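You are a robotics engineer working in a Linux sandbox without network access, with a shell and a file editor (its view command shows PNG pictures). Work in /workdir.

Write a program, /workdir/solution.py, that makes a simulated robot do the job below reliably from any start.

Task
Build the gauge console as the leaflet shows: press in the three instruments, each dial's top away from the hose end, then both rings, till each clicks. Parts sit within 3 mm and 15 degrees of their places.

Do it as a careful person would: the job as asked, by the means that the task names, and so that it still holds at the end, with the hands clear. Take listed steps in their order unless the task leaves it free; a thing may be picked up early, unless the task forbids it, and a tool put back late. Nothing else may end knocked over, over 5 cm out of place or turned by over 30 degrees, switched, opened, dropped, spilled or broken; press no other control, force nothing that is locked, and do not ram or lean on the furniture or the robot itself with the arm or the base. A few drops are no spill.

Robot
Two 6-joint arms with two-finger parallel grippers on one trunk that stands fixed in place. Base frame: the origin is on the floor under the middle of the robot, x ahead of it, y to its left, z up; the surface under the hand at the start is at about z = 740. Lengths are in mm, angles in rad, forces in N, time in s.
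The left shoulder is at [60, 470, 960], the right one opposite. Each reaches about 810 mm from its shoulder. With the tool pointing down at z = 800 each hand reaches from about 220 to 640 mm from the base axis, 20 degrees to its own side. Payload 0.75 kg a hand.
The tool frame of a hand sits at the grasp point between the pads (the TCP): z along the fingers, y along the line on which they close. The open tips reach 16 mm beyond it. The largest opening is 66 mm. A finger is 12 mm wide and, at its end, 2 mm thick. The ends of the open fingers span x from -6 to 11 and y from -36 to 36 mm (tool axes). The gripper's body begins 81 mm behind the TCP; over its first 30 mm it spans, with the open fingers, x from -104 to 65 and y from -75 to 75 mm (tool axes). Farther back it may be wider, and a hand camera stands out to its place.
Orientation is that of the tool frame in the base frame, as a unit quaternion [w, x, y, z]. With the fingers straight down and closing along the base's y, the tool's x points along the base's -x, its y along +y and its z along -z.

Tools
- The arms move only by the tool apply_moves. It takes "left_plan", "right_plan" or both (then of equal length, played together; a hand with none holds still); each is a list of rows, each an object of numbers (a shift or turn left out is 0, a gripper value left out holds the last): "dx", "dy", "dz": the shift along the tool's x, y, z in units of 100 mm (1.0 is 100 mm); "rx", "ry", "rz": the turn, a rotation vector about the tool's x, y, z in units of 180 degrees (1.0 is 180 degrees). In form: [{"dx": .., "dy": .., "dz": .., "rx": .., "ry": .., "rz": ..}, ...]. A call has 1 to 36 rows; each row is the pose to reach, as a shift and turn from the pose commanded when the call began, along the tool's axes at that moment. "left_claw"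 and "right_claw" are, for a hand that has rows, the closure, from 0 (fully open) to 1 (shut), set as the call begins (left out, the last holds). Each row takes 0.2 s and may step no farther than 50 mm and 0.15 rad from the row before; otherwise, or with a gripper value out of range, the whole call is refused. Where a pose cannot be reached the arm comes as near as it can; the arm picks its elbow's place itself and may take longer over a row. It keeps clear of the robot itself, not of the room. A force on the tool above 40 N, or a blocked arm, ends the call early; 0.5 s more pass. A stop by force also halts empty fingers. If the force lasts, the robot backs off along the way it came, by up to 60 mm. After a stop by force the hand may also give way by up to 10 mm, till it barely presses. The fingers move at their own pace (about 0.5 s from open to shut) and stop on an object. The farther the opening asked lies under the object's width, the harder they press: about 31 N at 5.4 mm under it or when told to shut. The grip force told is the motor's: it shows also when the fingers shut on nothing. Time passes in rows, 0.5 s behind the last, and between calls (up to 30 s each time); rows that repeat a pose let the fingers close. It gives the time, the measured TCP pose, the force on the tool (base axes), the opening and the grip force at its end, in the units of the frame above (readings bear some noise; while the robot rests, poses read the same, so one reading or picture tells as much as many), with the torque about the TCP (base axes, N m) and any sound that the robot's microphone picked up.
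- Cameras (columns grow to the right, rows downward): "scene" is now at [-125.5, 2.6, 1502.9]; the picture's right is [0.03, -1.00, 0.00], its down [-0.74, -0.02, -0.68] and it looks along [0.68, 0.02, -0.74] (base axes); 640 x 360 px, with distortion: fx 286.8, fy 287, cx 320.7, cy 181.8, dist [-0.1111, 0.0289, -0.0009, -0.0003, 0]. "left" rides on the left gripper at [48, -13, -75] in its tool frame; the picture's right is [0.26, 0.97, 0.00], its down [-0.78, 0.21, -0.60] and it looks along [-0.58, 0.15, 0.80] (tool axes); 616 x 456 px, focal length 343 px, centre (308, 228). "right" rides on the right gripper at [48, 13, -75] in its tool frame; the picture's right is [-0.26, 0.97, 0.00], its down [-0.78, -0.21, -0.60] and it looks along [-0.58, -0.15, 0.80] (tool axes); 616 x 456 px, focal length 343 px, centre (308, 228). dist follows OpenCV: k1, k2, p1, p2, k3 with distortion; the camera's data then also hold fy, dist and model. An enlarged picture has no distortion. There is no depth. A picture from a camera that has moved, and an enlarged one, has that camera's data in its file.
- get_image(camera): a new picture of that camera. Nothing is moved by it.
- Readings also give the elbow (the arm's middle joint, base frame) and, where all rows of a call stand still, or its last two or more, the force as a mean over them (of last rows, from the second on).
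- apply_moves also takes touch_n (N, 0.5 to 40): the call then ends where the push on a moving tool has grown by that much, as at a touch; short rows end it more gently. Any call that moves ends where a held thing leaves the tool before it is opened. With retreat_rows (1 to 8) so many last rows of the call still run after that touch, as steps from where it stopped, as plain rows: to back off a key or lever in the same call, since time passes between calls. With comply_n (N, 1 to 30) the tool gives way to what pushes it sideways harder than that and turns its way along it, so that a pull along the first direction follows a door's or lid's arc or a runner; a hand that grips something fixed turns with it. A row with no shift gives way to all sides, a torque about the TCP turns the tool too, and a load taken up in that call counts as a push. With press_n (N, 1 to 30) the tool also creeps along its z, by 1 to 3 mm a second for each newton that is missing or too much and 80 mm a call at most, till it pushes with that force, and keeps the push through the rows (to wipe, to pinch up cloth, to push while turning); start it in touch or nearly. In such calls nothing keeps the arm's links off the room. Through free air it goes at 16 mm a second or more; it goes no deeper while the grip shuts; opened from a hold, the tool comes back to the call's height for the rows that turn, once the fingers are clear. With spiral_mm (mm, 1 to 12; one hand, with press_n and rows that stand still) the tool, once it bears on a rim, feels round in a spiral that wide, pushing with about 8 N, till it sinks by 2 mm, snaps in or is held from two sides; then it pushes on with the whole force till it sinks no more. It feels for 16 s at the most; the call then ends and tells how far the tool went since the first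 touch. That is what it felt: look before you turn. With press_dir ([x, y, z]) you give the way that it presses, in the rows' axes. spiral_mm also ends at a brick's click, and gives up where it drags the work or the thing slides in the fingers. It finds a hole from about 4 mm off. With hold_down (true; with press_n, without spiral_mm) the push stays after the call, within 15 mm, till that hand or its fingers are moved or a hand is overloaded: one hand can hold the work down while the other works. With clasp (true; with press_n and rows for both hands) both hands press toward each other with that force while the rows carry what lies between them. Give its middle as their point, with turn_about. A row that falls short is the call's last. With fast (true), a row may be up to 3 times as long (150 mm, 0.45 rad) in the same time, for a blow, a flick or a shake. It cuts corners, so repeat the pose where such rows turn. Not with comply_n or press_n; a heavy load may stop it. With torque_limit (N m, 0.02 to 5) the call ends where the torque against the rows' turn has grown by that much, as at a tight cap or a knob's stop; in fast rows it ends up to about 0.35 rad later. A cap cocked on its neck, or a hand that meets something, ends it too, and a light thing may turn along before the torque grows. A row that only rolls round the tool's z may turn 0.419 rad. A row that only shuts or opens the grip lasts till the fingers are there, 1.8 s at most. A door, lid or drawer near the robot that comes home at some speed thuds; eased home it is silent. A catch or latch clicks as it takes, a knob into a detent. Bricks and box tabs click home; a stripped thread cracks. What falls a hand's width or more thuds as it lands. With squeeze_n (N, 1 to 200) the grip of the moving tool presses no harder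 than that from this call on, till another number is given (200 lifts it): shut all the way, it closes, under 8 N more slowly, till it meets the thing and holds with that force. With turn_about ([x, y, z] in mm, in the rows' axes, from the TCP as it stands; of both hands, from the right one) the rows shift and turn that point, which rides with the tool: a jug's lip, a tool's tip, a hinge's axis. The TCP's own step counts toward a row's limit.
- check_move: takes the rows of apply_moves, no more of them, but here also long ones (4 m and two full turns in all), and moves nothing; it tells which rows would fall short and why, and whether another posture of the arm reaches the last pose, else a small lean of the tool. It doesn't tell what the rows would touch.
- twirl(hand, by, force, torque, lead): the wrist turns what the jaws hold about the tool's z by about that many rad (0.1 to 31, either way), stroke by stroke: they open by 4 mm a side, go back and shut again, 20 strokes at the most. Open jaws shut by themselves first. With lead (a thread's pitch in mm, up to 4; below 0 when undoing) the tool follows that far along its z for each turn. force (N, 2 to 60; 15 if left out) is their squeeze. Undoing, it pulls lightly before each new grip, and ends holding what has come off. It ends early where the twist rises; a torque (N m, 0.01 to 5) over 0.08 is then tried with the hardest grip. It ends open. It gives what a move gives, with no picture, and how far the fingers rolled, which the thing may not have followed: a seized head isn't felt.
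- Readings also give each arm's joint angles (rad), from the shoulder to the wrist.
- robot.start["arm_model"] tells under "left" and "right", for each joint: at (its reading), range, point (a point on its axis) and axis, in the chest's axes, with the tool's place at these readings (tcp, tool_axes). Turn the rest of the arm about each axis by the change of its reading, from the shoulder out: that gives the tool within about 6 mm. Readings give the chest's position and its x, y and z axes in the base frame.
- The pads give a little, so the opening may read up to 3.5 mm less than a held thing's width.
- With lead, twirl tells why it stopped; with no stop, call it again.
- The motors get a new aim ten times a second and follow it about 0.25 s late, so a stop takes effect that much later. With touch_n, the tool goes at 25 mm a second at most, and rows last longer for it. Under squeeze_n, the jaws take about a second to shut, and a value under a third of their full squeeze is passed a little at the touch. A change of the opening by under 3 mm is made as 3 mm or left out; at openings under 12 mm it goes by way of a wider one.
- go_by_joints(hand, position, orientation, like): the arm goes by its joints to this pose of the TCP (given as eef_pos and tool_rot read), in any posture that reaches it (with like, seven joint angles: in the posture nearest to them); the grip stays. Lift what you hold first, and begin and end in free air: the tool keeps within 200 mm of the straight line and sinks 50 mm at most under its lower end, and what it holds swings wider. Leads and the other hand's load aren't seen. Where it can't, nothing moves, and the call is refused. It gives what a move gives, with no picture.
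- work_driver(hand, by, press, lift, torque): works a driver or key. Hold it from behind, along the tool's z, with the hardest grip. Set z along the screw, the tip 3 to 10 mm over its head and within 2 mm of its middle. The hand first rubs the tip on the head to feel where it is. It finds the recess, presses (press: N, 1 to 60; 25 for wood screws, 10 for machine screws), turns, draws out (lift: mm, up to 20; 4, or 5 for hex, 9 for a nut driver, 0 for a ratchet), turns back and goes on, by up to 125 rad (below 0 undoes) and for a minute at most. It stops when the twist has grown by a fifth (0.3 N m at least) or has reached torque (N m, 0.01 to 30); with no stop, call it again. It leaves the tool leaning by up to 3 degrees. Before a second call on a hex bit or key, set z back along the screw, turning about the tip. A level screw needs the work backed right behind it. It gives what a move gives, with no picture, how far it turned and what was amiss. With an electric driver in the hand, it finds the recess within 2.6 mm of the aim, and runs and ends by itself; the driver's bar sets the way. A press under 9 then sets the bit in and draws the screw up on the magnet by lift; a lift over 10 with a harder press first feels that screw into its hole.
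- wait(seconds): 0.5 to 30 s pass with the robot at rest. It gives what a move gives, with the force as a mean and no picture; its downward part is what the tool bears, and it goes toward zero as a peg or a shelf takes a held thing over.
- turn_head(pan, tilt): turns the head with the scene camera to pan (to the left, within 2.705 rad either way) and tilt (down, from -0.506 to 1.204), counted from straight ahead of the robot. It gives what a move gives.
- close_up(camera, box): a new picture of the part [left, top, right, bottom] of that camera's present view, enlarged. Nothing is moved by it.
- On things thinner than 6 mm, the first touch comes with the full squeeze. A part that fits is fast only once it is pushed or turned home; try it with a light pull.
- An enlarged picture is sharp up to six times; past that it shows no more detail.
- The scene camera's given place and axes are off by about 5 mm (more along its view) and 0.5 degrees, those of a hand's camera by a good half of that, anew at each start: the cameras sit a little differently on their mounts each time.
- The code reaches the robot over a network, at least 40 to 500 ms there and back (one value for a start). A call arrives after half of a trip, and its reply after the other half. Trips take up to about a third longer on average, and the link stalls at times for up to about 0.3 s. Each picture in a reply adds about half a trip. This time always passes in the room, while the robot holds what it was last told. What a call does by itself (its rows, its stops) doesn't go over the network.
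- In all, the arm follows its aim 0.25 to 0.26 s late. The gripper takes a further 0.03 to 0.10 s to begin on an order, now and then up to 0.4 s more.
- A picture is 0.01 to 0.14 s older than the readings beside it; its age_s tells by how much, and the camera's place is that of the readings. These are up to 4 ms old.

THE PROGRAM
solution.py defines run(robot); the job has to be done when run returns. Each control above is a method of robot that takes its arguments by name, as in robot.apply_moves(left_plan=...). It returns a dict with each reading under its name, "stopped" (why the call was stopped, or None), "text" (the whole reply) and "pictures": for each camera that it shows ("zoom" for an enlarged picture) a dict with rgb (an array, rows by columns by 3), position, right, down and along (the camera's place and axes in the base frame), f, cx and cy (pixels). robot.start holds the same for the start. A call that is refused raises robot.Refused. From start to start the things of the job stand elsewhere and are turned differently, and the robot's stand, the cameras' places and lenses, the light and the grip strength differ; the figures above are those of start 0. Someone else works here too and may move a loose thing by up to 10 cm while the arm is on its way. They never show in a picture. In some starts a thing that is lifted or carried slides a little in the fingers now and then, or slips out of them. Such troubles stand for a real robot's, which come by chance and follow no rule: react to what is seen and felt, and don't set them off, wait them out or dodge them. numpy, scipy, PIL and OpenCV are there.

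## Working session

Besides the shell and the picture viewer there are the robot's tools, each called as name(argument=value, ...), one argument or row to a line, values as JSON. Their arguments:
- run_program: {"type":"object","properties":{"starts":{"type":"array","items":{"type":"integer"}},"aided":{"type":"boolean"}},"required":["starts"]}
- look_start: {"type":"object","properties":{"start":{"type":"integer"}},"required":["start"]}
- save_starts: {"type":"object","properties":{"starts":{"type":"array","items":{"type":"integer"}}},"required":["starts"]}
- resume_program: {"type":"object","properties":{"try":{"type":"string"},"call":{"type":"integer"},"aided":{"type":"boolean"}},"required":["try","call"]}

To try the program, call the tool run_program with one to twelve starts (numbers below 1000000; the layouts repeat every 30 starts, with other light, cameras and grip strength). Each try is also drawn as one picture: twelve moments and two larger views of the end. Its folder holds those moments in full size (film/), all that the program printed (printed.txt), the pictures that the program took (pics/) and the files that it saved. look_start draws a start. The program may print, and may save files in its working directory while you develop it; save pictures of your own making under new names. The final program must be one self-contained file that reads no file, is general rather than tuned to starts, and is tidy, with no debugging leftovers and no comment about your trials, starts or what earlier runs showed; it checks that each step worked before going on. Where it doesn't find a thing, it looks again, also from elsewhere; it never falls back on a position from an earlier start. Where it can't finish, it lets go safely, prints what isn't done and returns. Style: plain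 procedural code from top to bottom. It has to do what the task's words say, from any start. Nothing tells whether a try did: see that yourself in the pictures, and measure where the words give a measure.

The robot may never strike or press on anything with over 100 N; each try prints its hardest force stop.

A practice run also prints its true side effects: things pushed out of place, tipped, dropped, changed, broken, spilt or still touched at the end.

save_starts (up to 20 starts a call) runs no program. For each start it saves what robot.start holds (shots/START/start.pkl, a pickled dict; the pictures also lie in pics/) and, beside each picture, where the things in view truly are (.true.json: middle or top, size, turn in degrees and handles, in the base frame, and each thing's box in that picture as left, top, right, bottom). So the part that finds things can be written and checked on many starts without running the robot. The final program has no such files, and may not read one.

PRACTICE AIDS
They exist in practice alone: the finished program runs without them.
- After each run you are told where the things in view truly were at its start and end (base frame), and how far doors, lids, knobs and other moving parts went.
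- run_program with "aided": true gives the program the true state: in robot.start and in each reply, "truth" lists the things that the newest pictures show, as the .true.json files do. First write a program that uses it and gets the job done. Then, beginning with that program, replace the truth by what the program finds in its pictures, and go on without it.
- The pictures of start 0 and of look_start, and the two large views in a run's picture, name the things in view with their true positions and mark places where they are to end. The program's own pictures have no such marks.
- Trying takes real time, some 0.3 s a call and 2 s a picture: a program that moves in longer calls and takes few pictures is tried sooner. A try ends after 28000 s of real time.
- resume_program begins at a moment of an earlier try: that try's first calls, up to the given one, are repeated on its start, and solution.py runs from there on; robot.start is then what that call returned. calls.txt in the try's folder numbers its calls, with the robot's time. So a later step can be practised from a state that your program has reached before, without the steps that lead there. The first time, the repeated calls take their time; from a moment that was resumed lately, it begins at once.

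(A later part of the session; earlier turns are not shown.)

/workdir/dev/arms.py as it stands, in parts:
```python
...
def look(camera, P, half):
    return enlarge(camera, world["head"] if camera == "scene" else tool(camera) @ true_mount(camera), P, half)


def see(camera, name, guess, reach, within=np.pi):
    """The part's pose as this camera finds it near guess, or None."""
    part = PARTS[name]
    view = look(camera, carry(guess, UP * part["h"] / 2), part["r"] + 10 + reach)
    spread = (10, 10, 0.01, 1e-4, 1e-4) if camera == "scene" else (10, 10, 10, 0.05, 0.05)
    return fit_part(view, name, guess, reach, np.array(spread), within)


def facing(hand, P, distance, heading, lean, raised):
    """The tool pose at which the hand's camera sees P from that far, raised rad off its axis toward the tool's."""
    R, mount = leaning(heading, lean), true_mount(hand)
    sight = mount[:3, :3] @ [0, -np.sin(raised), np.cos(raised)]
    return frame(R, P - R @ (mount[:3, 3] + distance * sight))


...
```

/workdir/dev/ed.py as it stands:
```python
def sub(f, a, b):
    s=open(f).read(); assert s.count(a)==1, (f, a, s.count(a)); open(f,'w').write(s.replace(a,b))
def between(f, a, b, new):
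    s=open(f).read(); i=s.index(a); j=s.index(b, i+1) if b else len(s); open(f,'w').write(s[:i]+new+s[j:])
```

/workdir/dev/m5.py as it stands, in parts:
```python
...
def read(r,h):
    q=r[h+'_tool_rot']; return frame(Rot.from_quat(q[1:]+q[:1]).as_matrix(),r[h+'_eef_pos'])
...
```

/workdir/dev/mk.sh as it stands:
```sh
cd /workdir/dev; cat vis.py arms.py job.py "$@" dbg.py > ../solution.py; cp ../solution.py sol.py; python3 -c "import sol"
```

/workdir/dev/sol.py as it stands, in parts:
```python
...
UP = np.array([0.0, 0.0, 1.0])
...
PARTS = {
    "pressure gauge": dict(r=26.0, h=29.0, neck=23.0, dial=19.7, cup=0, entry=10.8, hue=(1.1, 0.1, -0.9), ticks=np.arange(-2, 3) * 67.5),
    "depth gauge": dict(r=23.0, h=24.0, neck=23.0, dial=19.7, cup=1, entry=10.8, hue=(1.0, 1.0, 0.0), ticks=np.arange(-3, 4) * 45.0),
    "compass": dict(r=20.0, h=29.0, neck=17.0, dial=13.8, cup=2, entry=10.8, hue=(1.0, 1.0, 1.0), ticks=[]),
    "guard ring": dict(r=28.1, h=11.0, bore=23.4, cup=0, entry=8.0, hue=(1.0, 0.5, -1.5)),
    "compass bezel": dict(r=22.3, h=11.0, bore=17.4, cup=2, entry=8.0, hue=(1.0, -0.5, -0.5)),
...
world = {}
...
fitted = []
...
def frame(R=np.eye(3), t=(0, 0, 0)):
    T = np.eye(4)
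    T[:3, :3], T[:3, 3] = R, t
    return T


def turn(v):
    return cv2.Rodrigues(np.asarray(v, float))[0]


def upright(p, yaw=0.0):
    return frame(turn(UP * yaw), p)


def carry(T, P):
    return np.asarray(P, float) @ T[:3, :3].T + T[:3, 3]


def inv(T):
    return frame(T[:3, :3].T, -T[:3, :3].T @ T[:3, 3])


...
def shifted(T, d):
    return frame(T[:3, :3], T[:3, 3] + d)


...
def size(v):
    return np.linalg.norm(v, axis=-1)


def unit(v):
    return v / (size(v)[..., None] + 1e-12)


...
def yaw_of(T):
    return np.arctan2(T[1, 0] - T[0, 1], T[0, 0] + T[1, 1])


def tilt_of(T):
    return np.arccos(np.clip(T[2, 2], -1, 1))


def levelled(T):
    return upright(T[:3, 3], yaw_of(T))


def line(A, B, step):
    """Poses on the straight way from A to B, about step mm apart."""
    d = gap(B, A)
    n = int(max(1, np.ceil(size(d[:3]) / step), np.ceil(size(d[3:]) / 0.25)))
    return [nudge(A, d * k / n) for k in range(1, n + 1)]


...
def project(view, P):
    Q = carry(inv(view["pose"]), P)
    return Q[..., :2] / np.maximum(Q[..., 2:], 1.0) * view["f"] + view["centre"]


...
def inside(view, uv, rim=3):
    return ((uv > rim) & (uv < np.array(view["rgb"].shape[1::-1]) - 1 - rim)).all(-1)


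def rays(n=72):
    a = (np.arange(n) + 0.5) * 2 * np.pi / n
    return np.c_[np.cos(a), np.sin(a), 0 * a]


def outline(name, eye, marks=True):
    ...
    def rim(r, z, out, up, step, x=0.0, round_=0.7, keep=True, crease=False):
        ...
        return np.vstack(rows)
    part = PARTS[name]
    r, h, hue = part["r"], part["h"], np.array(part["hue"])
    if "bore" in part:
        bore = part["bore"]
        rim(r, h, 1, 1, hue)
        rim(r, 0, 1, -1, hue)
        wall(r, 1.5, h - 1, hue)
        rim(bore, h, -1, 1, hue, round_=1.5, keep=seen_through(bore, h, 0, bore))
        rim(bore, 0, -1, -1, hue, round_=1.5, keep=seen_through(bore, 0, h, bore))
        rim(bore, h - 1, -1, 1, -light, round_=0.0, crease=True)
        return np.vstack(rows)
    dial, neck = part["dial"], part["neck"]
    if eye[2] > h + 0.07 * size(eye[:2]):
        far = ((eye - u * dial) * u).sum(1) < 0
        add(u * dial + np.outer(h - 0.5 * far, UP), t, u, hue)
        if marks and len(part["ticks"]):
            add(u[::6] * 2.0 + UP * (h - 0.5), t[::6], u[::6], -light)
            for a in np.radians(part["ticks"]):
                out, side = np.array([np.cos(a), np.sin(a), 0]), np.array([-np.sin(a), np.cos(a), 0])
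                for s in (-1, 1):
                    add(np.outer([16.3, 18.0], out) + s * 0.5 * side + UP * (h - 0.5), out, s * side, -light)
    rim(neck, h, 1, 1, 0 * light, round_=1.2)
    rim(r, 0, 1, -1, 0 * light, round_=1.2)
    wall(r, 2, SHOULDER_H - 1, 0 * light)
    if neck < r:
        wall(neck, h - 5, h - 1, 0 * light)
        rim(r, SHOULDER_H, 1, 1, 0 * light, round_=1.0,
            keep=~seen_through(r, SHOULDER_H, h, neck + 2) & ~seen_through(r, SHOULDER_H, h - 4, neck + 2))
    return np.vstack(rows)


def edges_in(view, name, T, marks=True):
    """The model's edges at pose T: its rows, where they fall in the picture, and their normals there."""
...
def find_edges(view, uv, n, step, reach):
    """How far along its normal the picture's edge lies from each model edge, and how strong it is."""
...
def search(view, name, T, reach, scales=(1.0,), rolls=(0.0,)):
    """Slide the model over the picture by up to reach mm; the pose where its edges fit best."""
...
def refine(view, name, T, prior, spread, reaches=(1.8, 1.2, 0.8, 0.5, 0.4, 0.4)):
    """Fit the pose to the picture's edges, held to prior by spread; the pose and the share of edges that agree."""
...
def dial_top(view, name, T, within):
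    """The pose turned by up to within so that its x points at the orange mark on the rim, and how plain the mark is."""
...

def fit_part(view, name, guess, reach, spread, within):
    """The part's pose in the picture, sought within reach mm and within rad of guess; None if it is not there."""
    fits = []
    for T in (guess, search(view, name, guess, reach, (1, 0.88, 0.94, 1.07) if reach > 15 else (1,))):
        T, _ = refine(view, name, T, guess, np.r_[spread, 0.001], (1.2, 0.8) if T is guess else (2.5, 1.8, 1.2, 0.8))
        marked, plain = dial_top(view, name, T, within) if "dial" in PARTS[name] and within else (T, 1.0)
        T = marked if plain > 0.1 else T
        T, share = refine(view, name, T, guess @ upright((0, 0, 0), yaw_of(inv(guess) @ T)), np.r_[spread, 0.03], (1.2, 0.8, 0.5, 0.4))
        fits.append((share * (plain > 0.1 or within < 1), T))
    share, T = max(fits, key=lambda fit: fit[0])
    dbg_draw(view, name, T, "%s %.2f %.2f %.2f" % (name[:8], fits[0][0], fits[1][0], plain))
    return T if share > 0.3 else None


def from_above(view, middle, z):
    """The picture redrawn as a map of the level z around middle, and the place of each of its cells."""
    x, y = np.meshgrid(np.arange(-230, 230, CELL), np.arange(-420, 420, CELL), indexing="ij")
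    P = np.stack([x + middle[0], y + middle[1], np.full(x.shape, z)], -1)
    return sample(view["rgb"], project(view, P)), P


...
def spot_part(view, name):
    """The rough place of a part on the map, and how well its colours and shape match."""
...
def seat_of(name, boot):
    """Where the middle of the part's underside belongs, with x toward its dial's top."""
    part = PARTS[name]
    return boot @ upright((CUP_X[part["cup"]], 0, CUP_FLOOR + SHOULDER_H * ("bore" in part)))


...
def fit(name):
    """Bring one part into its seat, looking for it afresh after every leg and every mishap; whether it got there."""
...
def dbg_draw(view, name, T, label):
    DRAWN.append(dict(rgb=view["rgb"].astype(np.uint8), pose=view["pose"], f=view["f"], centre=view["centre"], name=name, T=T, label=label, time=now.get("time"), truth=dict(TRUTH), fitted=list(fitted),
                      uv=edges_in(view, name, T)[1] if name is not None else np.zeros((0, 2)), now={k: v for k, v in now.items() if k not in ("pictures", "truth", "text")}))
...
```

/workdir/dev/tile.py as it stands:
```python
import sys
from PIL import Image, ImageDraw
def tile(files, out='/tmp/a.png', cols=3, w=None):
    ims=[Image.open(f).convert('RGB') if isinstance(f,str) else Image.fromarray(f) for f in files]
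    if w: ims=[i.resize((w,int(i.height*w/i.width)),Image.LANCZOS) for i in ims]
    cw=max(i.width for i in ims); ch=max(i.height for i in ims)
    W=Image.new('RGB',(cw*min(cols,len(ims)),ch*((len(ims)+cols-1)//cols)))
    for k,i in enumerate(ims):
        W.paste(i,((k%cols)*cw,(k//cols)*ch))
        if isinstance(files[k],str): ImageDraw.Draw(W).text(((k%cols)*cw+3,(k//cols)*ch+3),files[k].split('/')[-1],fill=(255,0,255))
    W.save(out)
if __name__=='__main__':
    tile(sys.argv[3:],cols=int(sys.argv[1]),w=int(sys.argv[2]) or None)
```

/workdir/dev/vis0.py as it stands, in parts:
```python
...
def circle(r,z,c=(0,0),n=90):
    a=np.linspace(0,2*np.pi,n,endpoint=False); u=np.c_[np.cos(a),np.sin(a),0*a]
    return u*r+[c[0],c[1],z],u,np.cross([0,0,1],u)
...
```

```bash
cd /workdir/dev; cat bench.py; cat > bias.py <<'E'
"""bias.py GLOB : watcher's estimate of the held part relative to the seat, minus truth, in view axes"""
import sys,pickle,glob,numpy as np,cv2
import sol as S
from sol import *
np.set_printoptions(precision=1,suppress=True,linewidth=200)
def V(d): 
    rgb=d['rgb'].astype(np.float32); return dict(rgb=rgb,soft=cv2.GaussianBlur(np.sqrt(rgb*255),(0,0),.8),pose=d['pose'],f=d['f'],centre=d['centre'])
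def cases(pat):
    for f in sorted(sum([glob.glob('../runs/%s/log.pkl'%p) for p in pat.split(',')],[])):
        P=pickle.load(open(f,'rb')); D=P['drawn']; L=P['log']; boot=ref=None
        for i,d in enumerate(D):
            if d['name']=='boot': boot=d; ref=None; continue
            if boot is None or d['name'] not in PARTS or size(d['pose'][:3,3]-boot['pose'][:3,3])>0.5: continue
            if d['name'] in d['fitted']: ref=d; continue
            tb=[x for m,a,r in L if r.get('time',1e9)<=d['time'] for x in r.get('truth',[]) or [] if x['name']=='console boot']
            if not tb or d['name'] not in d['truth']: continue
            yield f,P,d,boot,ref,tb[-1]
if __name__=='__main__':
    R={}
    for f,P,d,boot,ref,tb in cases(sys.argv[1]):
        n=d['name']; part=PARTS[n]
        if max(float(x) for x in d['label'].split()[-3:-1])<0.4: continue
        c=carry(d['T'],UP*part['h']/2); tc=np.array(d['truth'][n]['centre'])
        if tc[2]<780+10*('bore' in part)+2: continue
        if ref is not None: r=carry(ref['T'],UP*PARTS[ref['name']]['h']/2); tr_=np.array(d['truth'][ref['name']]['centre']); RR=levelled(boot['T'])[:3,:3]
        else:
            r=carry(boot['T'],[35,0,9]); tr_=np.array(tb['centre']); RR=levelled(boot['T'])[:3,:3]
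        yaw=np.radians(tb['yaw']+90)
        e=RR@(RR.T@(c-r)-turn(UP*yaw).T@(tc-tr_))
        s=unit(c-d['pose'][:3,3])
        R.setdefault((n,'L' if s[1]<0 else 'R'),[]).append(np.r_[e,e@s,size(e-s*(e@s))])
    for k,v in R.items(): v=np.array(v); print(k,len(v),'mean xyz,along,across',v.mean(0),'sd',v.std(0))
E
python3 bias.py '019*,02[0-3]*'
```

```text
"""bench.py GLOB [name] : refit logged views from disturbed guesses"""
import sys,glob,pickle,collections,time,numpy as np,sol
from sol import *
sol.dbg_draw=lambda v,n,T,l: last.__setitem__(0,l); last=[0]
rng=np.random.default_rng(0); S=collections.defaultdict(list); t0=time.time()
for f in sorted(glob.glob('../runs/%s*/log.pkl'%sys.argv[1])):
    P=pickle.load(open(f,'rb')); world.update(P['world'])
    for i,x in enumerate(P['drawn']):
        if x['name'] not in PARTS or (len(sys.argv)>2 and sys.argv[2] not in x['name']): continue
        w=x['label'].split(); sh=max(float(w[-3]),float(w[-2])); d=size(x['T'][:3,3]-x['pose'][:3,3])
        if sh<0.4 or d>500: continue
        v=view_of(dict(rgb=x['rgb'],f=x['f'],cx=x['centre'][0]+.5,cy=x['centre'][1]+.5),x['pose'])
        g=nudge(x['T'],rng.normal(size=6)*[1.5,1.5,1.5,.015,.015,.01]); near=d<150
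        T=fit_part(v,x['name'],g,8,np.array((10,10,10,.05,.05)),0 if near else .5); w=last[0].split()
        e=np.full(6,99.) if T is None else gap(T,x['T'])
        S[x['name'],near].append((size(e[:3]),np.degrees(size(e[3:5])),max(float(w[-3]),float(w[-2])),f[8:-8],i))
for k,v in S.items():
    a=np.array([r[:3] for r in v]); bad=[(r[3],r[4],round(r[0],1),r[2]) for r in v if r[0]>2 or r[1]>3]
    print(k,len(v),'pos50 %.2f share5 %.2f share50 %.2f'%(np.median(a[:,0]),np.percentile(a[:,2],5),np.median(a[:,2])),'bad',len(bad),[(b[0][4:],b[1],float(b[2]),b[3]) for b in bad[:4]])
print('%.0fs'%(time.time()-t0))
('pressure gauge', 'R') 30 mean xyz,along,across [-0.1  1.3 -0.9  1.6  0.5] sd [0.4 0.9 0.8 1.2 0.3]
('compass', 'R') 29 mean xyz,along,across [ 0.8  3.1 -1.8  3.7  0.7] sd [0.5 0.8 0.7 0.9 0.3]
('guard ring', 'R') 19 mean xyz,along,across [-0.6  3.8 -1.7  4.2  0.8] sd [0.4 0.8 0.5 0.9 0.3]
('depth gauge', 'L') 15 mean xyz,along,across [ 0.4 -2.8 -1.2  3.   0.8] sd [0.4 0.7 0.6 0.8 0.4]
('compass bezel', 'R') 10 mean xyz,along,across [0.3 1.4 0.  1.2 0.9] sd [0.3 1.  0.8 1.2 0.3]
('depth gauge', 'R') 6 mean xyz,along,across [ 0.3  2.8 -0.7  2.7  1. ] sd [0.4 0.9 1.2 1.4 0.6]
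```

```bash
cd /workdir/dev; cat > bias2.py <<'E'
import sys,pickle,glob,numpy as np,cv2
import sol as S
from sol import *
from bias import V
S.dbg_draw=lambda *a: None
np.set_printoptions(precision=2,suppress=True,linewidth=200)
TR={"pressure gauge":(5,125,50),"depth gauge":(-15,-120,-65),"compass":(40,-195,30),"guard ring":(65,205,0),"compass bezel":(85,-115,0)}
R={}
for f in sorted(glob.glob('../runs/02[0-3]*/log.pkl')):
    P=pickle.load(open(f,'rb')); world.update(P['world'])
    for d in P['drawn']:
        if d['name'] in PARTS: break
        if d['name']!='boot' or d['pose'][2,3]>1300 or float(d['label'].split()[1])<.6: continue
        v=V(d); B=d['T']; world['boot']=B; eye=d['pose'][:3,3]
        for n,(x,y,yaw) in TR.items():
            g=B@upright((x,y,0),np.radians(yaw)); uv=project(v,carry(g,rays(12)*PARTS[n]['r']+UP*15))
            if not inside(v,uv,8).all(): continue
            T=fit_part(v,n,g,4,np.array((10,10,10,.02,.02)),.5)
            if T is None: continue
            c,c0=carry(T,UP*PARTS[n]['h']/2),carry(g,UP*PARTS[n]['h']/2)
            # scale that puts the seen part on the boot's plane, and where it then lies
            E=carry(inv(B),eye); C=carry(inv(B),c); k=(E[2]-PARTS[n]['h']/2)/(E[2]-C[2]); Q=E+(C-E)*k
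            R.setdefault(n,[]).append(np.r_[100*(size(c-eye)/size(c0-eye)-1),100*(1/k-1),Q[0]-x,Q[1]-y,size(c-eye)])
for k,v in R.items(): v=np.array(v); print(k,len(v),np.median(v,0),v.std(0))
E
python3 bias2.py
```

```text
pressure gauge 59 [  0.73   0.82   0.07   0.06 336.58] [ 1.36  1.33  0.73  0.58 42.74]
compass bezel 129 [  1.24   1.2    0.13   0.05 299.01] [ 0.87  1.02  0.94  0.48 35.25]
compass 30 [  1.39   1.61  -0.33   0.84 401.83] [0.76 0.91 0.76 0.77 5.47]
depth gauge 17 [ -0.04  -0.21   0.37  -0.56 247.52] [ 1.44  1.44  0.47  0.43 41.66]
guard ring 63 [  1.76   2.06  -0.7   -0.93 423.45] [ 0.62  1.    1.47  1.46 28.35]
```

```bash
cd /workdir/dev; cat > bias3.py <<'E'
import sys,pickle,glob,numpy as np,cv2
import sol as S
from sol import *
from bias import V,cases
S.dbg_draw=lambda *a: None
np.set_printoptions(precision=2,suppress=True,linewidth=200)
R={}
def resid(v,n,T,tag):
    eye=v['pose'][:3,3]
    for it in range(4):
        E,uv,nn=edges_in(v,n,T,False); k=inside(v,uv); E,uv,nn=E[k],uv[k],nn[k]
        px=v['f']/size(T[:3,3]-eye); d,st=find_edges(v,uv,nn,E[:,9:],max(2,.9*px)); ok=st>4
        w=ok/(1+(d/px/.6)**2)
        sh=np.linalg.lstsq(nn*w[:,None],d*w,rcond=None)[0]
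        T=shifted(T,v['pose'][:3,:2]@sh/px)
    for e,x,o in zip(E,d/px,ok):
        if o:
            rad=size(e[:2]); kind='wall' if abs(e[5])>.9 else 'rim%+d%+d'%(np.sign(e[6:8]@e[:2]),np.sign(e[8]))
            R.setdefault((n,kind,round(rad/3)*3,0 if kind=='wall' else round(e[2]/5)*5),{}).setdefault(tag,[]).append(x)
for f,P,d,boot,ref,tb in cases('019*,02[0-3]*'):
    n=d['name']; part=PARTS[n]; world.update(P['world'])
    if max(float(x) for x in d['label'].split()[-3:-1])<0.45: continue
    c=carry(d['T'],UP*part['h']/2); tc=np.array(d['truth'][n]['centre'])
    held=tc[2]>=780+10*('bore' in part)+2
    if not held: continue
    RR=levelled(boot['T'])[:3,:3]; e=RR@(RR.T@(c-carry(boot['T'],[35,0,9]))-turn(UP*np.radians(tb['yaw']+90)).T@(tc-np.array(tb['centre'])))
    s=unit(c-d['pose'][:3,3]); R.setdefault((n,'ALONG',0,0),{}).setdefault('held',[]).append(e@s)
    resid(V(d),n,shifted(d['T'],-s*(e@s)),'held')
    if ref is not None:
        m=ref['name']; c=carry(ref['T'],UP*PARTS[m]['h']/2); e=c-carry(seat_of(m,boot['T']),UP*PARTS[m]['h']/2); R.setdefault((m,'ALONG',0,0),{}).setdefault('seated',[]).append(e@s)
        resid(V(ref),m,shifted(ref['T'],-s*(e@s)),'seated')
for k in sorted(R): print(k,{t:'%.2f(%.2f) n%d'%(np.median(x),np.std(x),len(x)) for t,x in R[k].items()})
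E
python3 bias3.py
```

```text
('compass', 'ALONG', 0, 0) {'held': '3.50(0.90) n29', 'seated': '1.04(0.28) n10'}
('compass', 'rim+1+0', 15, 30) {'held': '-0.09(0.14) n1629', 'seated': '-0.05(0.07) n708'}
('compass', 'rim+1+1', 15, 30) {'held': '-0.03(0.10) n510', 'seated': '0.01(0.02) n117'}
('compass', 'rim+1+1', 18, 30) {'held': '-0.09(0.17) n304', 'seated': '-0.08(0.10) n225'}
('compass', 'rim+1+1', 21, 20) {'held': '0.09(0.21) n153', 'seated': '0.01(0.11) n88'}
('compass', 'rim+1-1', 18, 0) {'held': '-0.37(0.15) n148'}
('compass', 'rim+1-1', 21, 0) {'held': '-0.38(0.20) n621'}
('compass', 'wall', 18, 0) {'held': '0.09(0.24) n56', 'seated': '-0.06(0.15) n38'}
('compass', 'wall', 21, 0) {'held': '-0.17(0.19) n348', 'seated': '0.00(0.10) n74'}
('compass bezel', 'ALONG', 0, 0) {'held': '1.85(1.06) n10'}
('compass bezel', 'rim+1+1', 18, 10) {'held': '-0.09(0.05) n240'}
('compass bezel', 'rim+1+1', 21, 10) {'held': '-0.07(0.13) n267'}
('compass bezel', 'rim+1-1', 21, 0) {'held': '-0.11(0.20) n251'}
('compass bezel', 'rim-1+1', 18, 10) {'held': '0.07(0.14) n127'}
('compass bezel', 'rim-1-1', 18, 0) {'held': '-0.01(0.06) n187'}
('compass bezel', 'wall', 21, 0) {'held': '0.15(0.22) n56'}
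('depth gauge', 'ALONG', 0, 0) {'held': '3.02(0.99) n19'}
('depth gauge', 'rim+1+0', 21, 25) {'held': '-0.07(0.17) n930'}
('depth gauge', 'rim+1+1', 21, 25) {'held': '-0.02(0.10) n327'}
('depth gauge', 'rim+1+1', 24, 25) {'held': '0.07(0.14) n163'}
('depth gauge', 'rim+1-1', 21, 0) {'held': '-0.27(0.12) n134'}
('depth gauge', 'rim+1-1', 24, 0) {'held': '-0.26(0.19) n369'}
('depth gauge', 'wall', 24, 0) {'held': '-0.06(0.16) n244'}
('guard ring', 'ALONG', 0, 0) {'held': '3.93(0.66) n18'}
('guard ring', 'rim+1+1', 24, 10) {'held': '-0.06(0.08) n470'}
('guard ring', 'rim+1+1', 27, 10) {'held': '-0.24(0.17) n411'}
('guard ring', 'rim+1-1', 27, 0) {'held': '-0.35(0.39) n370'}
('guard ring', 'rim-1+1', 24, 10) {'held': '0.19(0.21) n309'}
('guard ring', 'rim-1-1', 24, 0) {'held': '-0.03(0.08) n471'}
('guard ring', 'wall', 27, 0) {'held': '-0.13(0.34) n85'}
('pressure gauge', 'ALONG', 0, 0) {'held': '1.56(0.86) n25', 'seated': '0.17(0.31) n18'}
('pressure gauge', 'rim+1+0', 21, 30) {'held': '0.09(0.28) n1442', 'seated': '0.04(0.33) n1075'}
('pressure gauge', 'rim+1+1', 21, 30) {'held': '-0.16(0.11) n196', 'seated': '-0.01(0.07) n189'}
('pressure gauge', 'rim+1+1', 24, 30) {'held': '-0.27(0.23) n523', 'seated': '-0.14(0.23) n399'}
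('pressure gauge', 'rim+1+1', 27, 20) {'held': '-0.05(0.30) n94', 'seated': '0.18(0.18) n118'}
('pressure gauge', 'rim+1-1', 24, 0) {'held': '-0.74(0.09) n17'}
('pressure gauge', 'rim+1-1', 27, 0) {'held': '-0.29(0.22) n611'}
('pressure gauge', 'wall', 24, 0) {'held': '-0.01(0.28) n64', 'seated': '-0.08(0.30) n54'}
('pressure gauge', 'wall', 27, 0) {'held': '-0.00(0.23) n308', 'seated': '-0.05(0.26) n112'}
```

```bash
cd /workdir/dev; cp vis.py vis_v3.py; cp arms.py arms_v3.py; cp job.py job_v3.py; python3 - <<'E'
from ed import *
sub('vis.py','dial=19.7, cup=1','dial=19.63, cup=1')
sub('vis.py','r=20.0, h=29.0, neck=17.0, dial=13.8','r=19.95, h=29.0, neck=16.95, dial=13.72')
sub('vis.py','r=28.1,','r=27.8,')
sub('vis.py','r=22.3,','r=22.2,')
sub('vis.py','rim(r, 0, 1, -1, 0 * light, round_=1.2)','rim(r, 0, 1, -1, 0 * light, round_=2.0)')
sub('vis.py','rim(neck, h, 1, 1, 0 * light, round_=1.2)','rim(neck, h, 1, 1, 0 * light, round_=1.4)')
sub('vis.py','rim(bore, h, -1, 1, hue, round_=1.5,','rim(bore, h, -1, 1, hue, round_=1.15,')
E
sh mk.sh
cat > bias4.py <<'E'
import sys,pickle,glob,numpy as np,cv2
import sol as S
from sol import *
from bias import V,cases
last=[0]; S.dbg_draw=lambda v,n,T,l: last.__setitem__(0,l)
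np.set_printoptions(precision=2,suppress=True,linewidth=200)
R={}; sp=np.array((10,10,10,.05,.05))
for f,P,d,boot,ref,tb in cases(sys.argv[1]):
    n=d['name']; part=PARTS[n]; world.update(P['world'])
    if max(float(x) for x in d['label'].split()[-3:-1])<0.45: continue
    tc=np.array(d['truth'][n]['centre'])
    if tc[2]<780+10*('bore' in part)+2: continue
    T=fit_part(V(d),n,d['T'],4,sp,.5); sh=max(float(x) for x in last[0].split()[-3:-1])
    c=carry(T,UP*part['h']/2); RR=levelled(boot['T'])[:3,:3]; Y=turn(UP*np.radians(tb['yaw']+90)).T
    e=RR@(RR.T@(c-carry(boot['T'],[35,0,9]))-Y@(tc-np.array(tb['centre']))); s=unit(c-d['pose'][:3,3])
    R.setdefault((n,'held'),[]).append(np.r_[e,e@s,sh,np.degrees(tilt_of(T))-d['truth'][n].get('tilt',0)])
    if ref is not None:
        m=ref['name']; U=fit_part(V(ref),m,ref['T'],4,sp,.5); sh=max(float(x) for x in last[0].split()[-3:-1]); r=carry(U,UP*PARTS[m]['h']/2); e=r-carry(seat_of(m,boot['T']),UP*PARTS[m]['h']/2)
        R.setdefault((m,'seated'),[]).append(np.r_[e,e@s,sh,0])
        e=RR@(RR.T@(c-r)-Y@(tc-np.array(d['truth'][m]['centre']))); R.setdefault((n,'rel'),[]).append(np.r_[e,e@s,0,0])
for k in sorted(R): v=np.array(R[k]); print(k,len(v),np.median(v,0),v.std(0))
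E
python3 bias4.py '019*,02[0-3]*'; python3 bias2.py
```

```text
('compass', 'held') 29 [ 0.26  0.35 -0.29  0.43  0.72 -0.13] [0.49 0.79 0.68 0.88 0.06 0.39]
('compass', 'seated') 10 [-0.19 -0.61  0.09 -0.58  0.89  0.  ] [0.03 0.3  0.18 0.34 0.03 0.  ]
('compass bezel', 'held') 10 [ 0.46  0.96 -0.63  1.36  0.64  0.  ] [0.38 1.06 0.69 1.09 0.03 0.27]
('compass bezel', 'rel') 10 [ 0.59  2.07 -0.45  2.39  0.    0.  ] [0.35 1.09 0.84 1.3  0.   0.  ]
('depth gauge', 'held') 19 [ 0.19 -0.52 -0.09  0.44  0.54 -0.36] [0.4  0.83 0.87 1.   0.05 0.26]
('guard ring', 'held') 18 [-0.3   1.83 -1.16  2.08  0.6   0.25] [0.44 0.69 0.4  0.73 0.06 0.26]
('guard ring', 'rel') 18 [-0.46  2.33 -0.8   2.34  0.    0.  ] [0.4  0.63 0.52 0.75 0.   0.  ]
('pressure gauge', 'held') 25 [-0.03  0.16  0.12  0.05  0.57  0.03] [0.37 0.46 0.48 0.52 0.04 0.3 ]
('pressure gauge', 'seated') 18 [ 0.04 -0.21 -0.07 -0.13  0.58  0.  ] [0.05 0.26 0.22 0.33 0.03 0.  ]
pressure gauge 60 [  0.98   1.02   0.07   0.15 335.16] [ 1.14  1.18  0.69  0.52 42.75]
compass bezel 130 [  1.09   1.12   0.08   0.14 298.24] [ 0.88  1.02  0.92  0.48 34.91]
compass 29 [  0.69   0.98  -0.41   1.17 399.07] [0.73 0.87 0.73 0.76 5.42]
depth gauge 17 [ -0.49  -0.53   0.28  -0.35 246.57] [ 1.16  1.2   0.46  0.42 40.78]
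guard ring 63 [  1.24   1.59  -0.72  -1.07 420.27] [ 0.59  0.99  1.44  1.44 27.76]
```

```bash
cd /workdir/dev; python3 - <<'E'
from ed import *
sub('vis.py','r=27.8, h=11.0, bore=23.4','r=27.65, h=11.0, bore=23.2')
sub('vis.py','r=22.2, h=11.0, bore=17.4','r=22.05, h=11.0, bore=17.3')
sub('vis.py','r=19.95, h=29.0, neck=16.95, dial=13.72','r=20.0, h=29.0, neck=17.0, dial=13.75')
E
sh mk.sh; python3 bias4.py '019*,02[0-3]*' | grep -v -E "depth|pressure"; python3 bias3.py | grep -E "ring|bezel"; python3 bias2.py
```

```text
('compass', 'held') 29 [ 0.31  0.7  -0.54  0.88  0.72 -0.07] [0.5  0.78 0.68 0.88 0.06 0.39]
('compass', 'seated') 10 [-0.08  0.04 -0.34  0.2   0.9   0.  ] [0.03 0.32 0.18 0.36 0.04 0.  ]
('compass bezel', 'held') 10 [ 0.22 -0.19  0.07  0.14  0.63 -0.01] [0.37 0.92 0.65 0.93 0.03 0.3 ]
('compass bezel', 'rel') 10 [0.22 0.47 0.7  0.33 0.   0.  ] [0.33 0.96 0.8  1.17 0.   0.  ]
('guard ring', 'held') 18 [-0.04  0.8  -0.52  0.82  0.56  0.34] [0.39 0.82 0.42 0.84 0.05 0.3 ]
('guard ring', 'rel') 18 [-0.21  0.96 -0.17  0.88  0.    0.  ] [0.39 0.7  0.53 0.82 0.   0.  ]
('compass bezel', 'ALONG', 0, 0) {'held': '1.85(1.06) n10'}
('compass bezel', 'rim+1+1', 18, 10) {'held': '-0.06(0.06) n239'}
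('compass bezel', 'rim+1+1', 21, 10) {'held': '0.07(0.14) n266'}
('compass bezel', 'rim+1-1', 21, 0) {'held': '0.03(0.18) n247'}
('compass bezel', 'rim-1+1', 18, 10) {'held': '-0.10(0.17) n128'}
('compass bezel', 'rim-1-1', 18, 0) {'held': '-0.06(0.06) n187'}
('compass bezel', 'wall', 21, 0) {'held': '0.16(0.25) n56'}
('guard ring', 'ALONG', 0, 0) {'held': '3.93(0.66) n18'}
('guard ring', 'rim+1+1', 24, 10) {'held': '-0.01(0.08) n487'}
('guard ring', 'rim+1+1', 27, 10) {'held': '-0.05(0.13) n501'}
('guard ring', 'rim+1-1', 27, 0) {'held': '-0.04(0.27) n468'}
('guard ring', 'rim-1+1', 24, 10) {'held': '-0.14(0.24) n311'}
('guard ring', 'rim-1-1', 24, 0) {'held': '-0.07(0.10) n460'}
('guard ring', 'wall', 27, 0) {'held': '-0.07(0.29) n91'}
pressure gauge 60 [  0.98   1.02   0.07   0.15 335.16] [ 1.14  1.18  0.69  0.52 42.75]
compass bezel 130 [  0.71   0.72   0.09   0.16 297.2 ] [ 0.89  1.02  0.92  0.49 34.57]
compass 29 [  0.81   1.1   -0.39   1.12 399.72] [0.66 0.8  0.81 0.77 5.52]
depth gauge 17 [ -0.49  -0.53   0.28  -0.35 246.57] [ 1.16  1.2   0.46  0.42 40.78]
guard ring 63 [  1.     1.35  -0.69  -1.04 420.5 ] [ 0.62  1.02  1.41  1.46 27.56]
```

```bash
cd /workdir/dev; python3 - <<'E'
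from ed import *
sub('vis.py','r=27.65, h=11.0, bore=23.2','r=27.6, h=11.0, bore=23.2')
sub('vis.py','rim(bore, h, -1, 1, hue, round_=1.15,','rim(bore, h, -1, 1, hue, round_=1.35,')
E
sh mk.sh; cat > drops.py <<'E'
import pickle,glob,numpy as np,cv2
def drops(pat='022'):
    for f in sorted(glob.glob('../runs/%s*/log.pkl'%pat)):
        P=pickle.load(open(f,'rb')); D=[d for d in P['drawn'] if d['label'].startswith('DROP')]
        for i in range(0,len(D)-2,3):
            n=D[i]['label'][11:]; yield f,P,n,D[i:i+3],D[i+2]['truth'][n]
if __name__=='__main__':
    from tile import tile
    ims=[]
    for k,(f,P,n,D,t) in enumerate(drops()):
        print(k,f[12:19],n,t['centre'],t.get('tilt'),len(D[0]['fitted']))
        im=(255*(D[1]['rgb']/255.)**.7).astype(np.uint8); cv2.putText(im,'%d %s'%(k,t.get('tilt')),(4,40),0,1.4,(0,255,0),3); ims.append(im)
    tile(ims,cols=5,w=310)
E
python3 drops.py
```

```text
0 start16 compass [600.0, 5.0, 783.0] 0 0
1 start16 depth gauge [586.0, 20.0, 778.0] 30 0
2 start16 pressure gauge [527.0, 66.0, 777.0] 35 0
3 start17 guard ring [543.0, 70.0, 766.0] 21 3
4 start17 compass bezel [605.0, -41.0, 756.0] 180 3
5 start19 guard ring [539.0, 61.0, 774.0] 43 3
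6 start19 compass bezel [606.0, -40.0, 756.0] 180 3
7 start20 guard ring [547.0, 89.0, 756.0] 180 3
8 start20 compass bezel [670.0, 26.0, 774.0] 104 3
9 start21 guard ring [541.0, 58.0, 774.0] 43 3
10 start21 compass bezel [622.0, -46.0, 756.0] 180 3
11 start22 compass [609.0, 7.0, 783.0] 0 0
12 start22 depth gauge [516.0, -95.0, 763.0] 0 0
13 start22 pressure gauge [531.0, 144.0, 765.0] 0 0
14 start23 guard ring [541.0, 57.0, 774.0] 44 3
15 start23 compass bezel [588.0, -51.0, 756.0] 180 3
```

View /tmp/a.png

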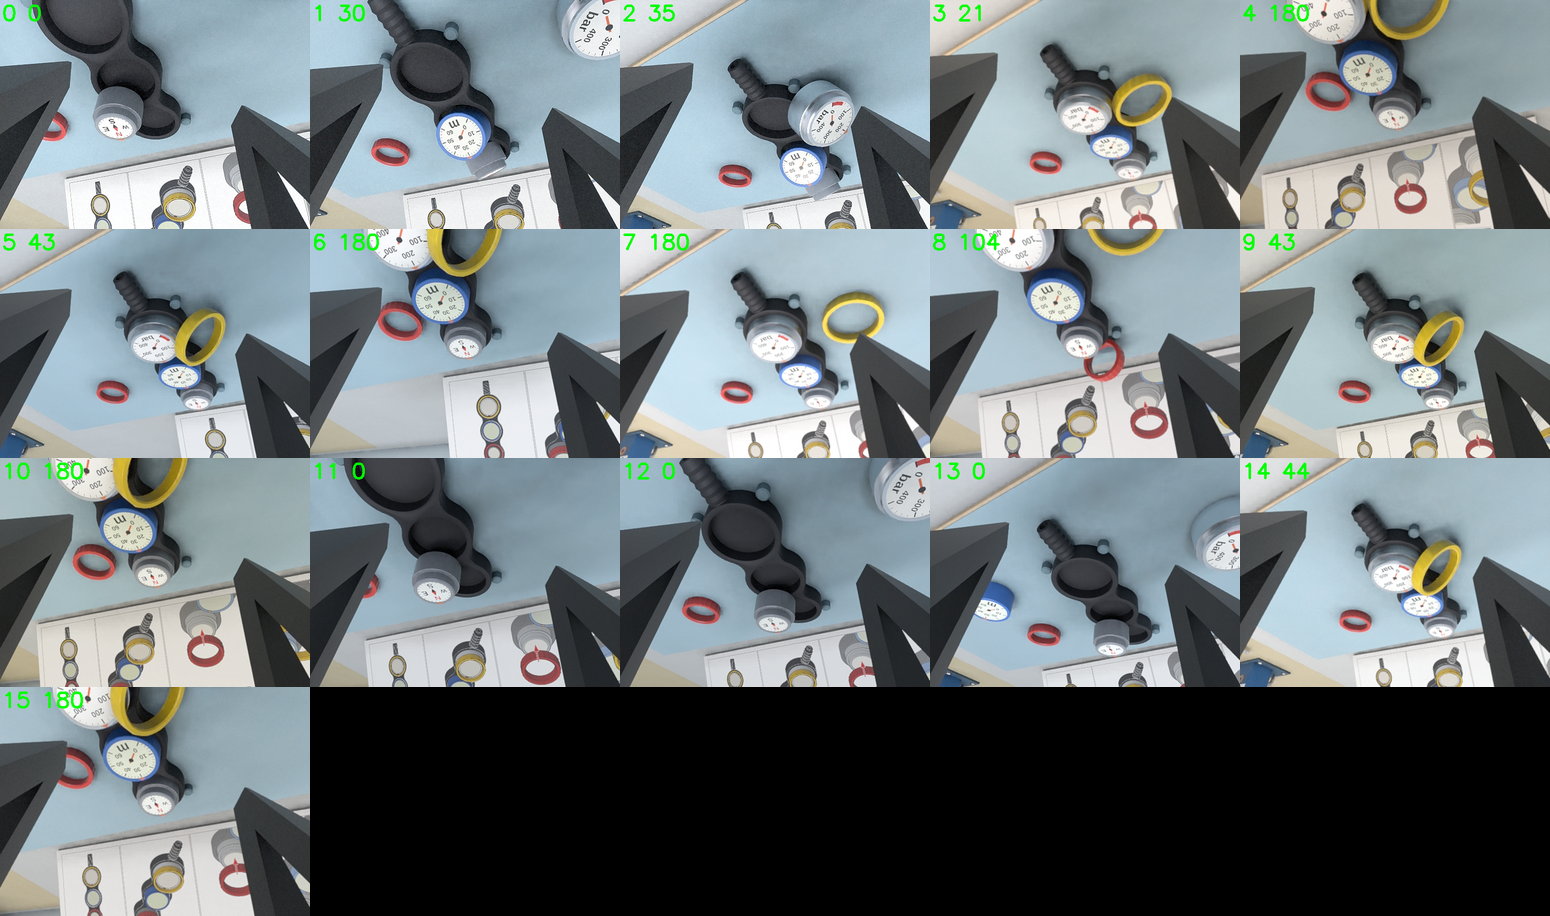

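```bash
cd /workdir/dev; cat > t_drop.py <<'E'
import sol as S,time
from sol import *
from bias import V
from drops import drops
np.set_printoptions(precision=0,suppress=True,linewidth=200)
for k,(f,P,n,D,t) in enumerate(drops()):
    world.update(P['world']); fitted[:]=D[0]['fitted']; c=np.array(t['centre'])-[525,20,751]+world['boot'][:3,3]
    print(k,n[:9],t.get('tilt'),end=' | ')
    for d in D:
        p,s=spot_part(V(d),n); e=d['pose'][:3,3]; u=unit(p+UP*PARTS[n]['h']-e); o=(c-e)-u*((c-e)@u)
        print('%.2f off %3.0f'%(s,size(o)),end=' | ')
    print()
E
python3 t_drop.py
```

```text
0 compass 0 | 0.74 off  10 | 0.63 off  12 | 0.57 off  13 | 
1 depth gau 30 | 0.56 off   0 | 0.46 off  13 | 0.42 off  13 | 
2 pressure  35 | 0.48 off   8 | 0.38 off   7 | 0.10 off 119 | 
3 guard rin 21 | 0.79 off   2 | 0.82 off   1 | 0.16 off  21 | 
4 compass b 180 | 0.89 off   3 | 0.91 off   2 | 0.95 off   3 | 
5 guard rin 43 | 0.11 off  31 | 0.41 off   1 | 0.29 off  11 | 
6 compass b 180 | 0.94 off   3 | 0.91 off   3 | 0.92 off   3 | 
7 guard rin 180 | 0.97 off   3 | 0.93 off   2 | 0.95 off   3 | 
8 compass b 104 | 0.57 off   4 | 0.63 off   8 | 0.58 off   8 | 
9 guard rin 43 | 0.09 off  37 | 0.25 off   1 | 0.26 off  13 | 
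10 compass b 180 | 0.93 off   2 | 0.90 off   3 | 0.95 off   3 | 
11 compass 0 | 0.84 off  10 | 0.64 off  12 | 0.52 off  12 | 
12 depth gau 0 | 0.87 off  10 | 0.18 off 143 | 0.50 off   5 | 
13 pressure  0 | 0.86 off  11 | 0.30 off  12 | 0.68 off  12 | 
14 guard rin 44 | 0.08 off  34 | 0.27 off   1 | 0.26 off  12 | 
15 compass b 180 | 0.92 off   3 | 0.56 off   1 | 0.94 off   3 | 
```

```bash
cd /workdir/dev; python3 - <<'E'
from ed import *
between('vis.py','def fit_part(','def from_above(','''def fit_part(view, name, guesses, reach, spread, within):
    """The part's pose in the picture, sought within reach mm and within rad of the guesses; None if it is not there."""
    fits = []
    for guess in guesses:
        for T in (guess, search(view, name, guess, reach, (1, 0.88, 0.94, 1.07) if reach > 15 else (1,))):
            T, _ = refine(view, name, T, guess, np.r_[spread, 0.001], (1.2, 0.8) if T is guess else (2.5, 1.8, 1.2, 0.8))
            marked, plain = dial_top(view, name, T, within) if "dial" in PARTS[name] and within else (T, 1.0)
            T = marked if plain > 0.1 else T
            T, share = refine(view, name, T, guess @ upright((0, 0, 0), yaw_of(inv(guess) @ T)), np.r_[spread, 0.03], (1.2, 0.8, 0.5, 0.4))
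            fits.append((share * (plain > 0.1 or within < 1), T))
        if max(fits[0][0], fits[1][0]) > 0.5:
            break
    share, T = max(fits, key=lambda fit: fit[0])
    dbg_draw(view, name, T, "%s %d %.2f %.2f %.2f" % (name[:8], np.argmax([f[0] for f in fits]), max(fits[0][0], fits[1][0]), share, plain))
    return T if share > 0.3 else None


''')
sub('vis.py','''def line(A, B, step):''','''def settled(T):
    """The pose of a lying part: level unless it is plainly tilted."""
    return levelled(T) if tilt_of(T) < 0.1 else T


def tipped(T, about, v):
    """The pose turned by the rotation vector v about a point."""
    R = turn(v)
    return frame(R, about - R @ about) @ T


def line(A, B, step):''')
between('arms.py','def see(camera','def facing(','''def see(camera, name, guess, reach, within=np.pi, tips=()):
    """The part's pose as this camera finds it near guess, tipped by one of tips if need be; or None."""
    part = PARTS[name]
    middle = carry(guess, UP * part["h"] / 2)
    view = look(camera, middle, part["r"] + 10 + reach)
    spread = (10, 10, 0.01, 1e-4, 1e-4) if camera == "scene" else (10, 10, 10, 0.05, 0.05)
    return fit_part(view, name, [guess] + [tipped(guess, middle, v) for v in tips], reach, np.array(spread), within)


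''')
E
sh mk.sh; cat > t_drop2.py <<'E'
import sol as S,time,sys
from sol import *
from bias import V
from drops import drops
from tile import tile
np.set_printoptions(precision=0,suppress=True,linewidth=200)
ims=[];last=[0]
def dd(v,n,T,l):
    last[0]=l; im=(255*(v['rgb']/255.)**.7).astype(np.uint8); uv=edges_in(v,n,T)[1]
    for q in uv: cv2.circle(im,(int(np.clip(q[0],-9,2000)*16),int(np.clip(q[1],-9,2000)*16)),12,(255,0,255),-1,cv2.LINE_AA,4)
    c=np.clip(uv.mean(0).astype(int),90,[526,366]); ims.append(im[c[1]-90:c[1]+90,c[0]-90:c[0]+90].copy())
S.dbg_draw=dd
TIPS=np.vstack([0.35*rays(6),0.7*rays(12)])
for k,(f,P,n,D,t) in enumerate(drops()):
    if k in (6,10,12,13,15): continue
    world.update(P['world']); fitted[:]=D[0]['fitted']; c=np.array(t['centre'])-[525,20,751]+world['boot'][:3,3]; h=PARTS[n]['h']
    print(k,n[:9],t.get('tilt'),end=' | ')
    for d in D[1:]:
        v=V(d); p,s=spot_part(v,n); t0=time.time(); g=upright(p)
        T=fit_part(v,n,[g]+[tipped(g,p+UP*h/2,x) for x in TIPS],22,np.array((10,10,10,.05,.05)),np.pi)
        print(last[0][-17:],None if T is None else (str(carry(T,UP*h/2)-c)+' tilt %.0f to %.0f'%(np.degrees(tilt_of(T)),np.degrees(np.arctan2(T[1,2],T[0,2])))),'%.0fs'%(time.time()-t0),end=' | ')
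    print()
tile(ims,cols=8,w=190)
E
python3 t_drop2.py
```

```text
0 compass 0 |  1 0.94 0.94 0.61 [ 0. -1.  0.] tilt 0 to -109 0s |  1 0.90 0.90 0.62 [-0.  1.  1.] tilt 0 to 142 0s | 
1 depth gau 30 | 11 0.41 0.91 0.27 [-2.  1.  1.] tilt 30 to 177 3s | 11 0.29 0.92 0.45 [-2. -1.  1.] tilt 30 to 178 3s | 
2 pressure  35 | 25 0.28 0.74 0.12 [-0.  1. -1.] tilt 34 to 87 3s |  0 0.00 0.00 0.02 None 2s | 
3 guard rin 21 |  7 0.19 0.56 1.00 [-0.  1.  1.] tilt 20 to 68 3s |  7 0.28 0.80 1.00 [ 2.  2. -1.] tilt 20 to 70 3s | 
4 compass b 180 |  1 0.73 0.73 1.00 [ 0. -1. -2.] tilt 1 to 118 0s |  0 0.90 0.90 1.00 [ 0. -0.  1.] tilt 0 to 176 0s | 
5 guard rin 43 | 25 0.22 0.71 1.00 [-1.  0.  1.] tilt 43 to 74 2s | 25 0.23 0.72 1.00 [ 15.  17. -19.] tilt 41 to 76 2s | 
7 guard rin 180 |  1 0.75 0.75 1.00 [1. 0. 1.] tilt 1 to 156 0s |  1 0.76 0.76 1.00 [ 0. -0.  0.] tilt 0 to -26 0s | 
8 compass b 104 | 27 0.26 0.52 1.00 [ 5. -2. -3.] tilt 40 to 108 2s | 33 0.25 0.46 1.00 [ 4.  0. -2.] tilt 40 to -165 2s | 
9 guard rin 43 | 25 0.21 0.47 1.00 [ 8. -1. -8.] tilt 43 to 68 2s | 25 0.23 0.61 1.00 [ 16.  14. -13.] tilt 39 to 70 2s | 
11 compass 0 |  1 0.85 0.85 0.59 [-0.  0.  1.] tilt 0 to -86 0s |  1 0.84 0.84 0.60 [1. 1. 0.] tilt 0 to 81 0s | 
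14 guard rin 44 | 25 0.26 0.41 1.00 [ 18.  -6. -21.] tilt 42 to 73 2s | 25 0.24 0.47 1.00 [ 7.  9. -7.] tilt 39 to 73 3s | 
```

```bash
cd /workdir/dev; python3 - <<'E'
s=open('t_drop2.py').read()
s=s.replace("        print(last[0][-17:]","        if T is not None: ims.pop(); T=fit_part(v,n,[T]+[tipped(T,carry(T,UP*h/2),x) for x in 0.1*rays(4)],16,np.array((10,10,10,.05,.05)),np.pi)\n        print(last[0][-17:]")
s=s.replace("(6,10,12,13,15)","(0,4,6,7,10,11,12,13,15)")
open('t_drop2.py','w').write(s)
E
python3 t_drop2.py
```

```text
1 depth gau 30 |  0 0.91 0.91 0.83 [-2.  1.  1.] tilt 30 to 177 3s |  0 0.91 0.91 0.78 [-2. -1.  1.] tilt 31 to 178 3s | 
2 pressure  35 |  0 0.82 0.82 0.55 [-0.  1. -1.] tilt 34 to 88 3s |  0 0.00 0.00 0.02 None 3s | 
3 guard rin 21 |  1 0.57 0.57 1.00 [-0.  1.  1.] tilt 20 to 68 3s |  1 0.81 0.81 1.00 [ 1.  1. -0.] tilt 21 to 70 3s | 
5 guard rin 43 |  0 0.75 0.75 1.00 [-1.  0.  2.] tilt 43 to 74 3s |  1 0.75 0.75 1.00 [ 10.  11. -13.] tilt 42 to 76 3s | 
8 compass b 104 |  0 0.56 0.56 1.00 [ 5. -2. -3.] tilt 40 to 108 3s |  8 0.44 0.48 1.00 [ 3. -0. -1.] tilt 45 to -163 4s | 
9 guard rin 43 |  1 0.71 0.71 1.00 [-0.  1.  1.] tilt 43 to 65 3s |  1 0.66 0.66 1.00 [ 16.  13. -14.] tilt 37 to 68 3s | 
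14 guard rin 44 |  5 0.41 0.66 1.00 [-0. -0.  1.] tilt 44 to 66 3s |  5 0.49 0.59 1.00 [ 12.   9. -10.] tilt 44 to 67 3s | 
```

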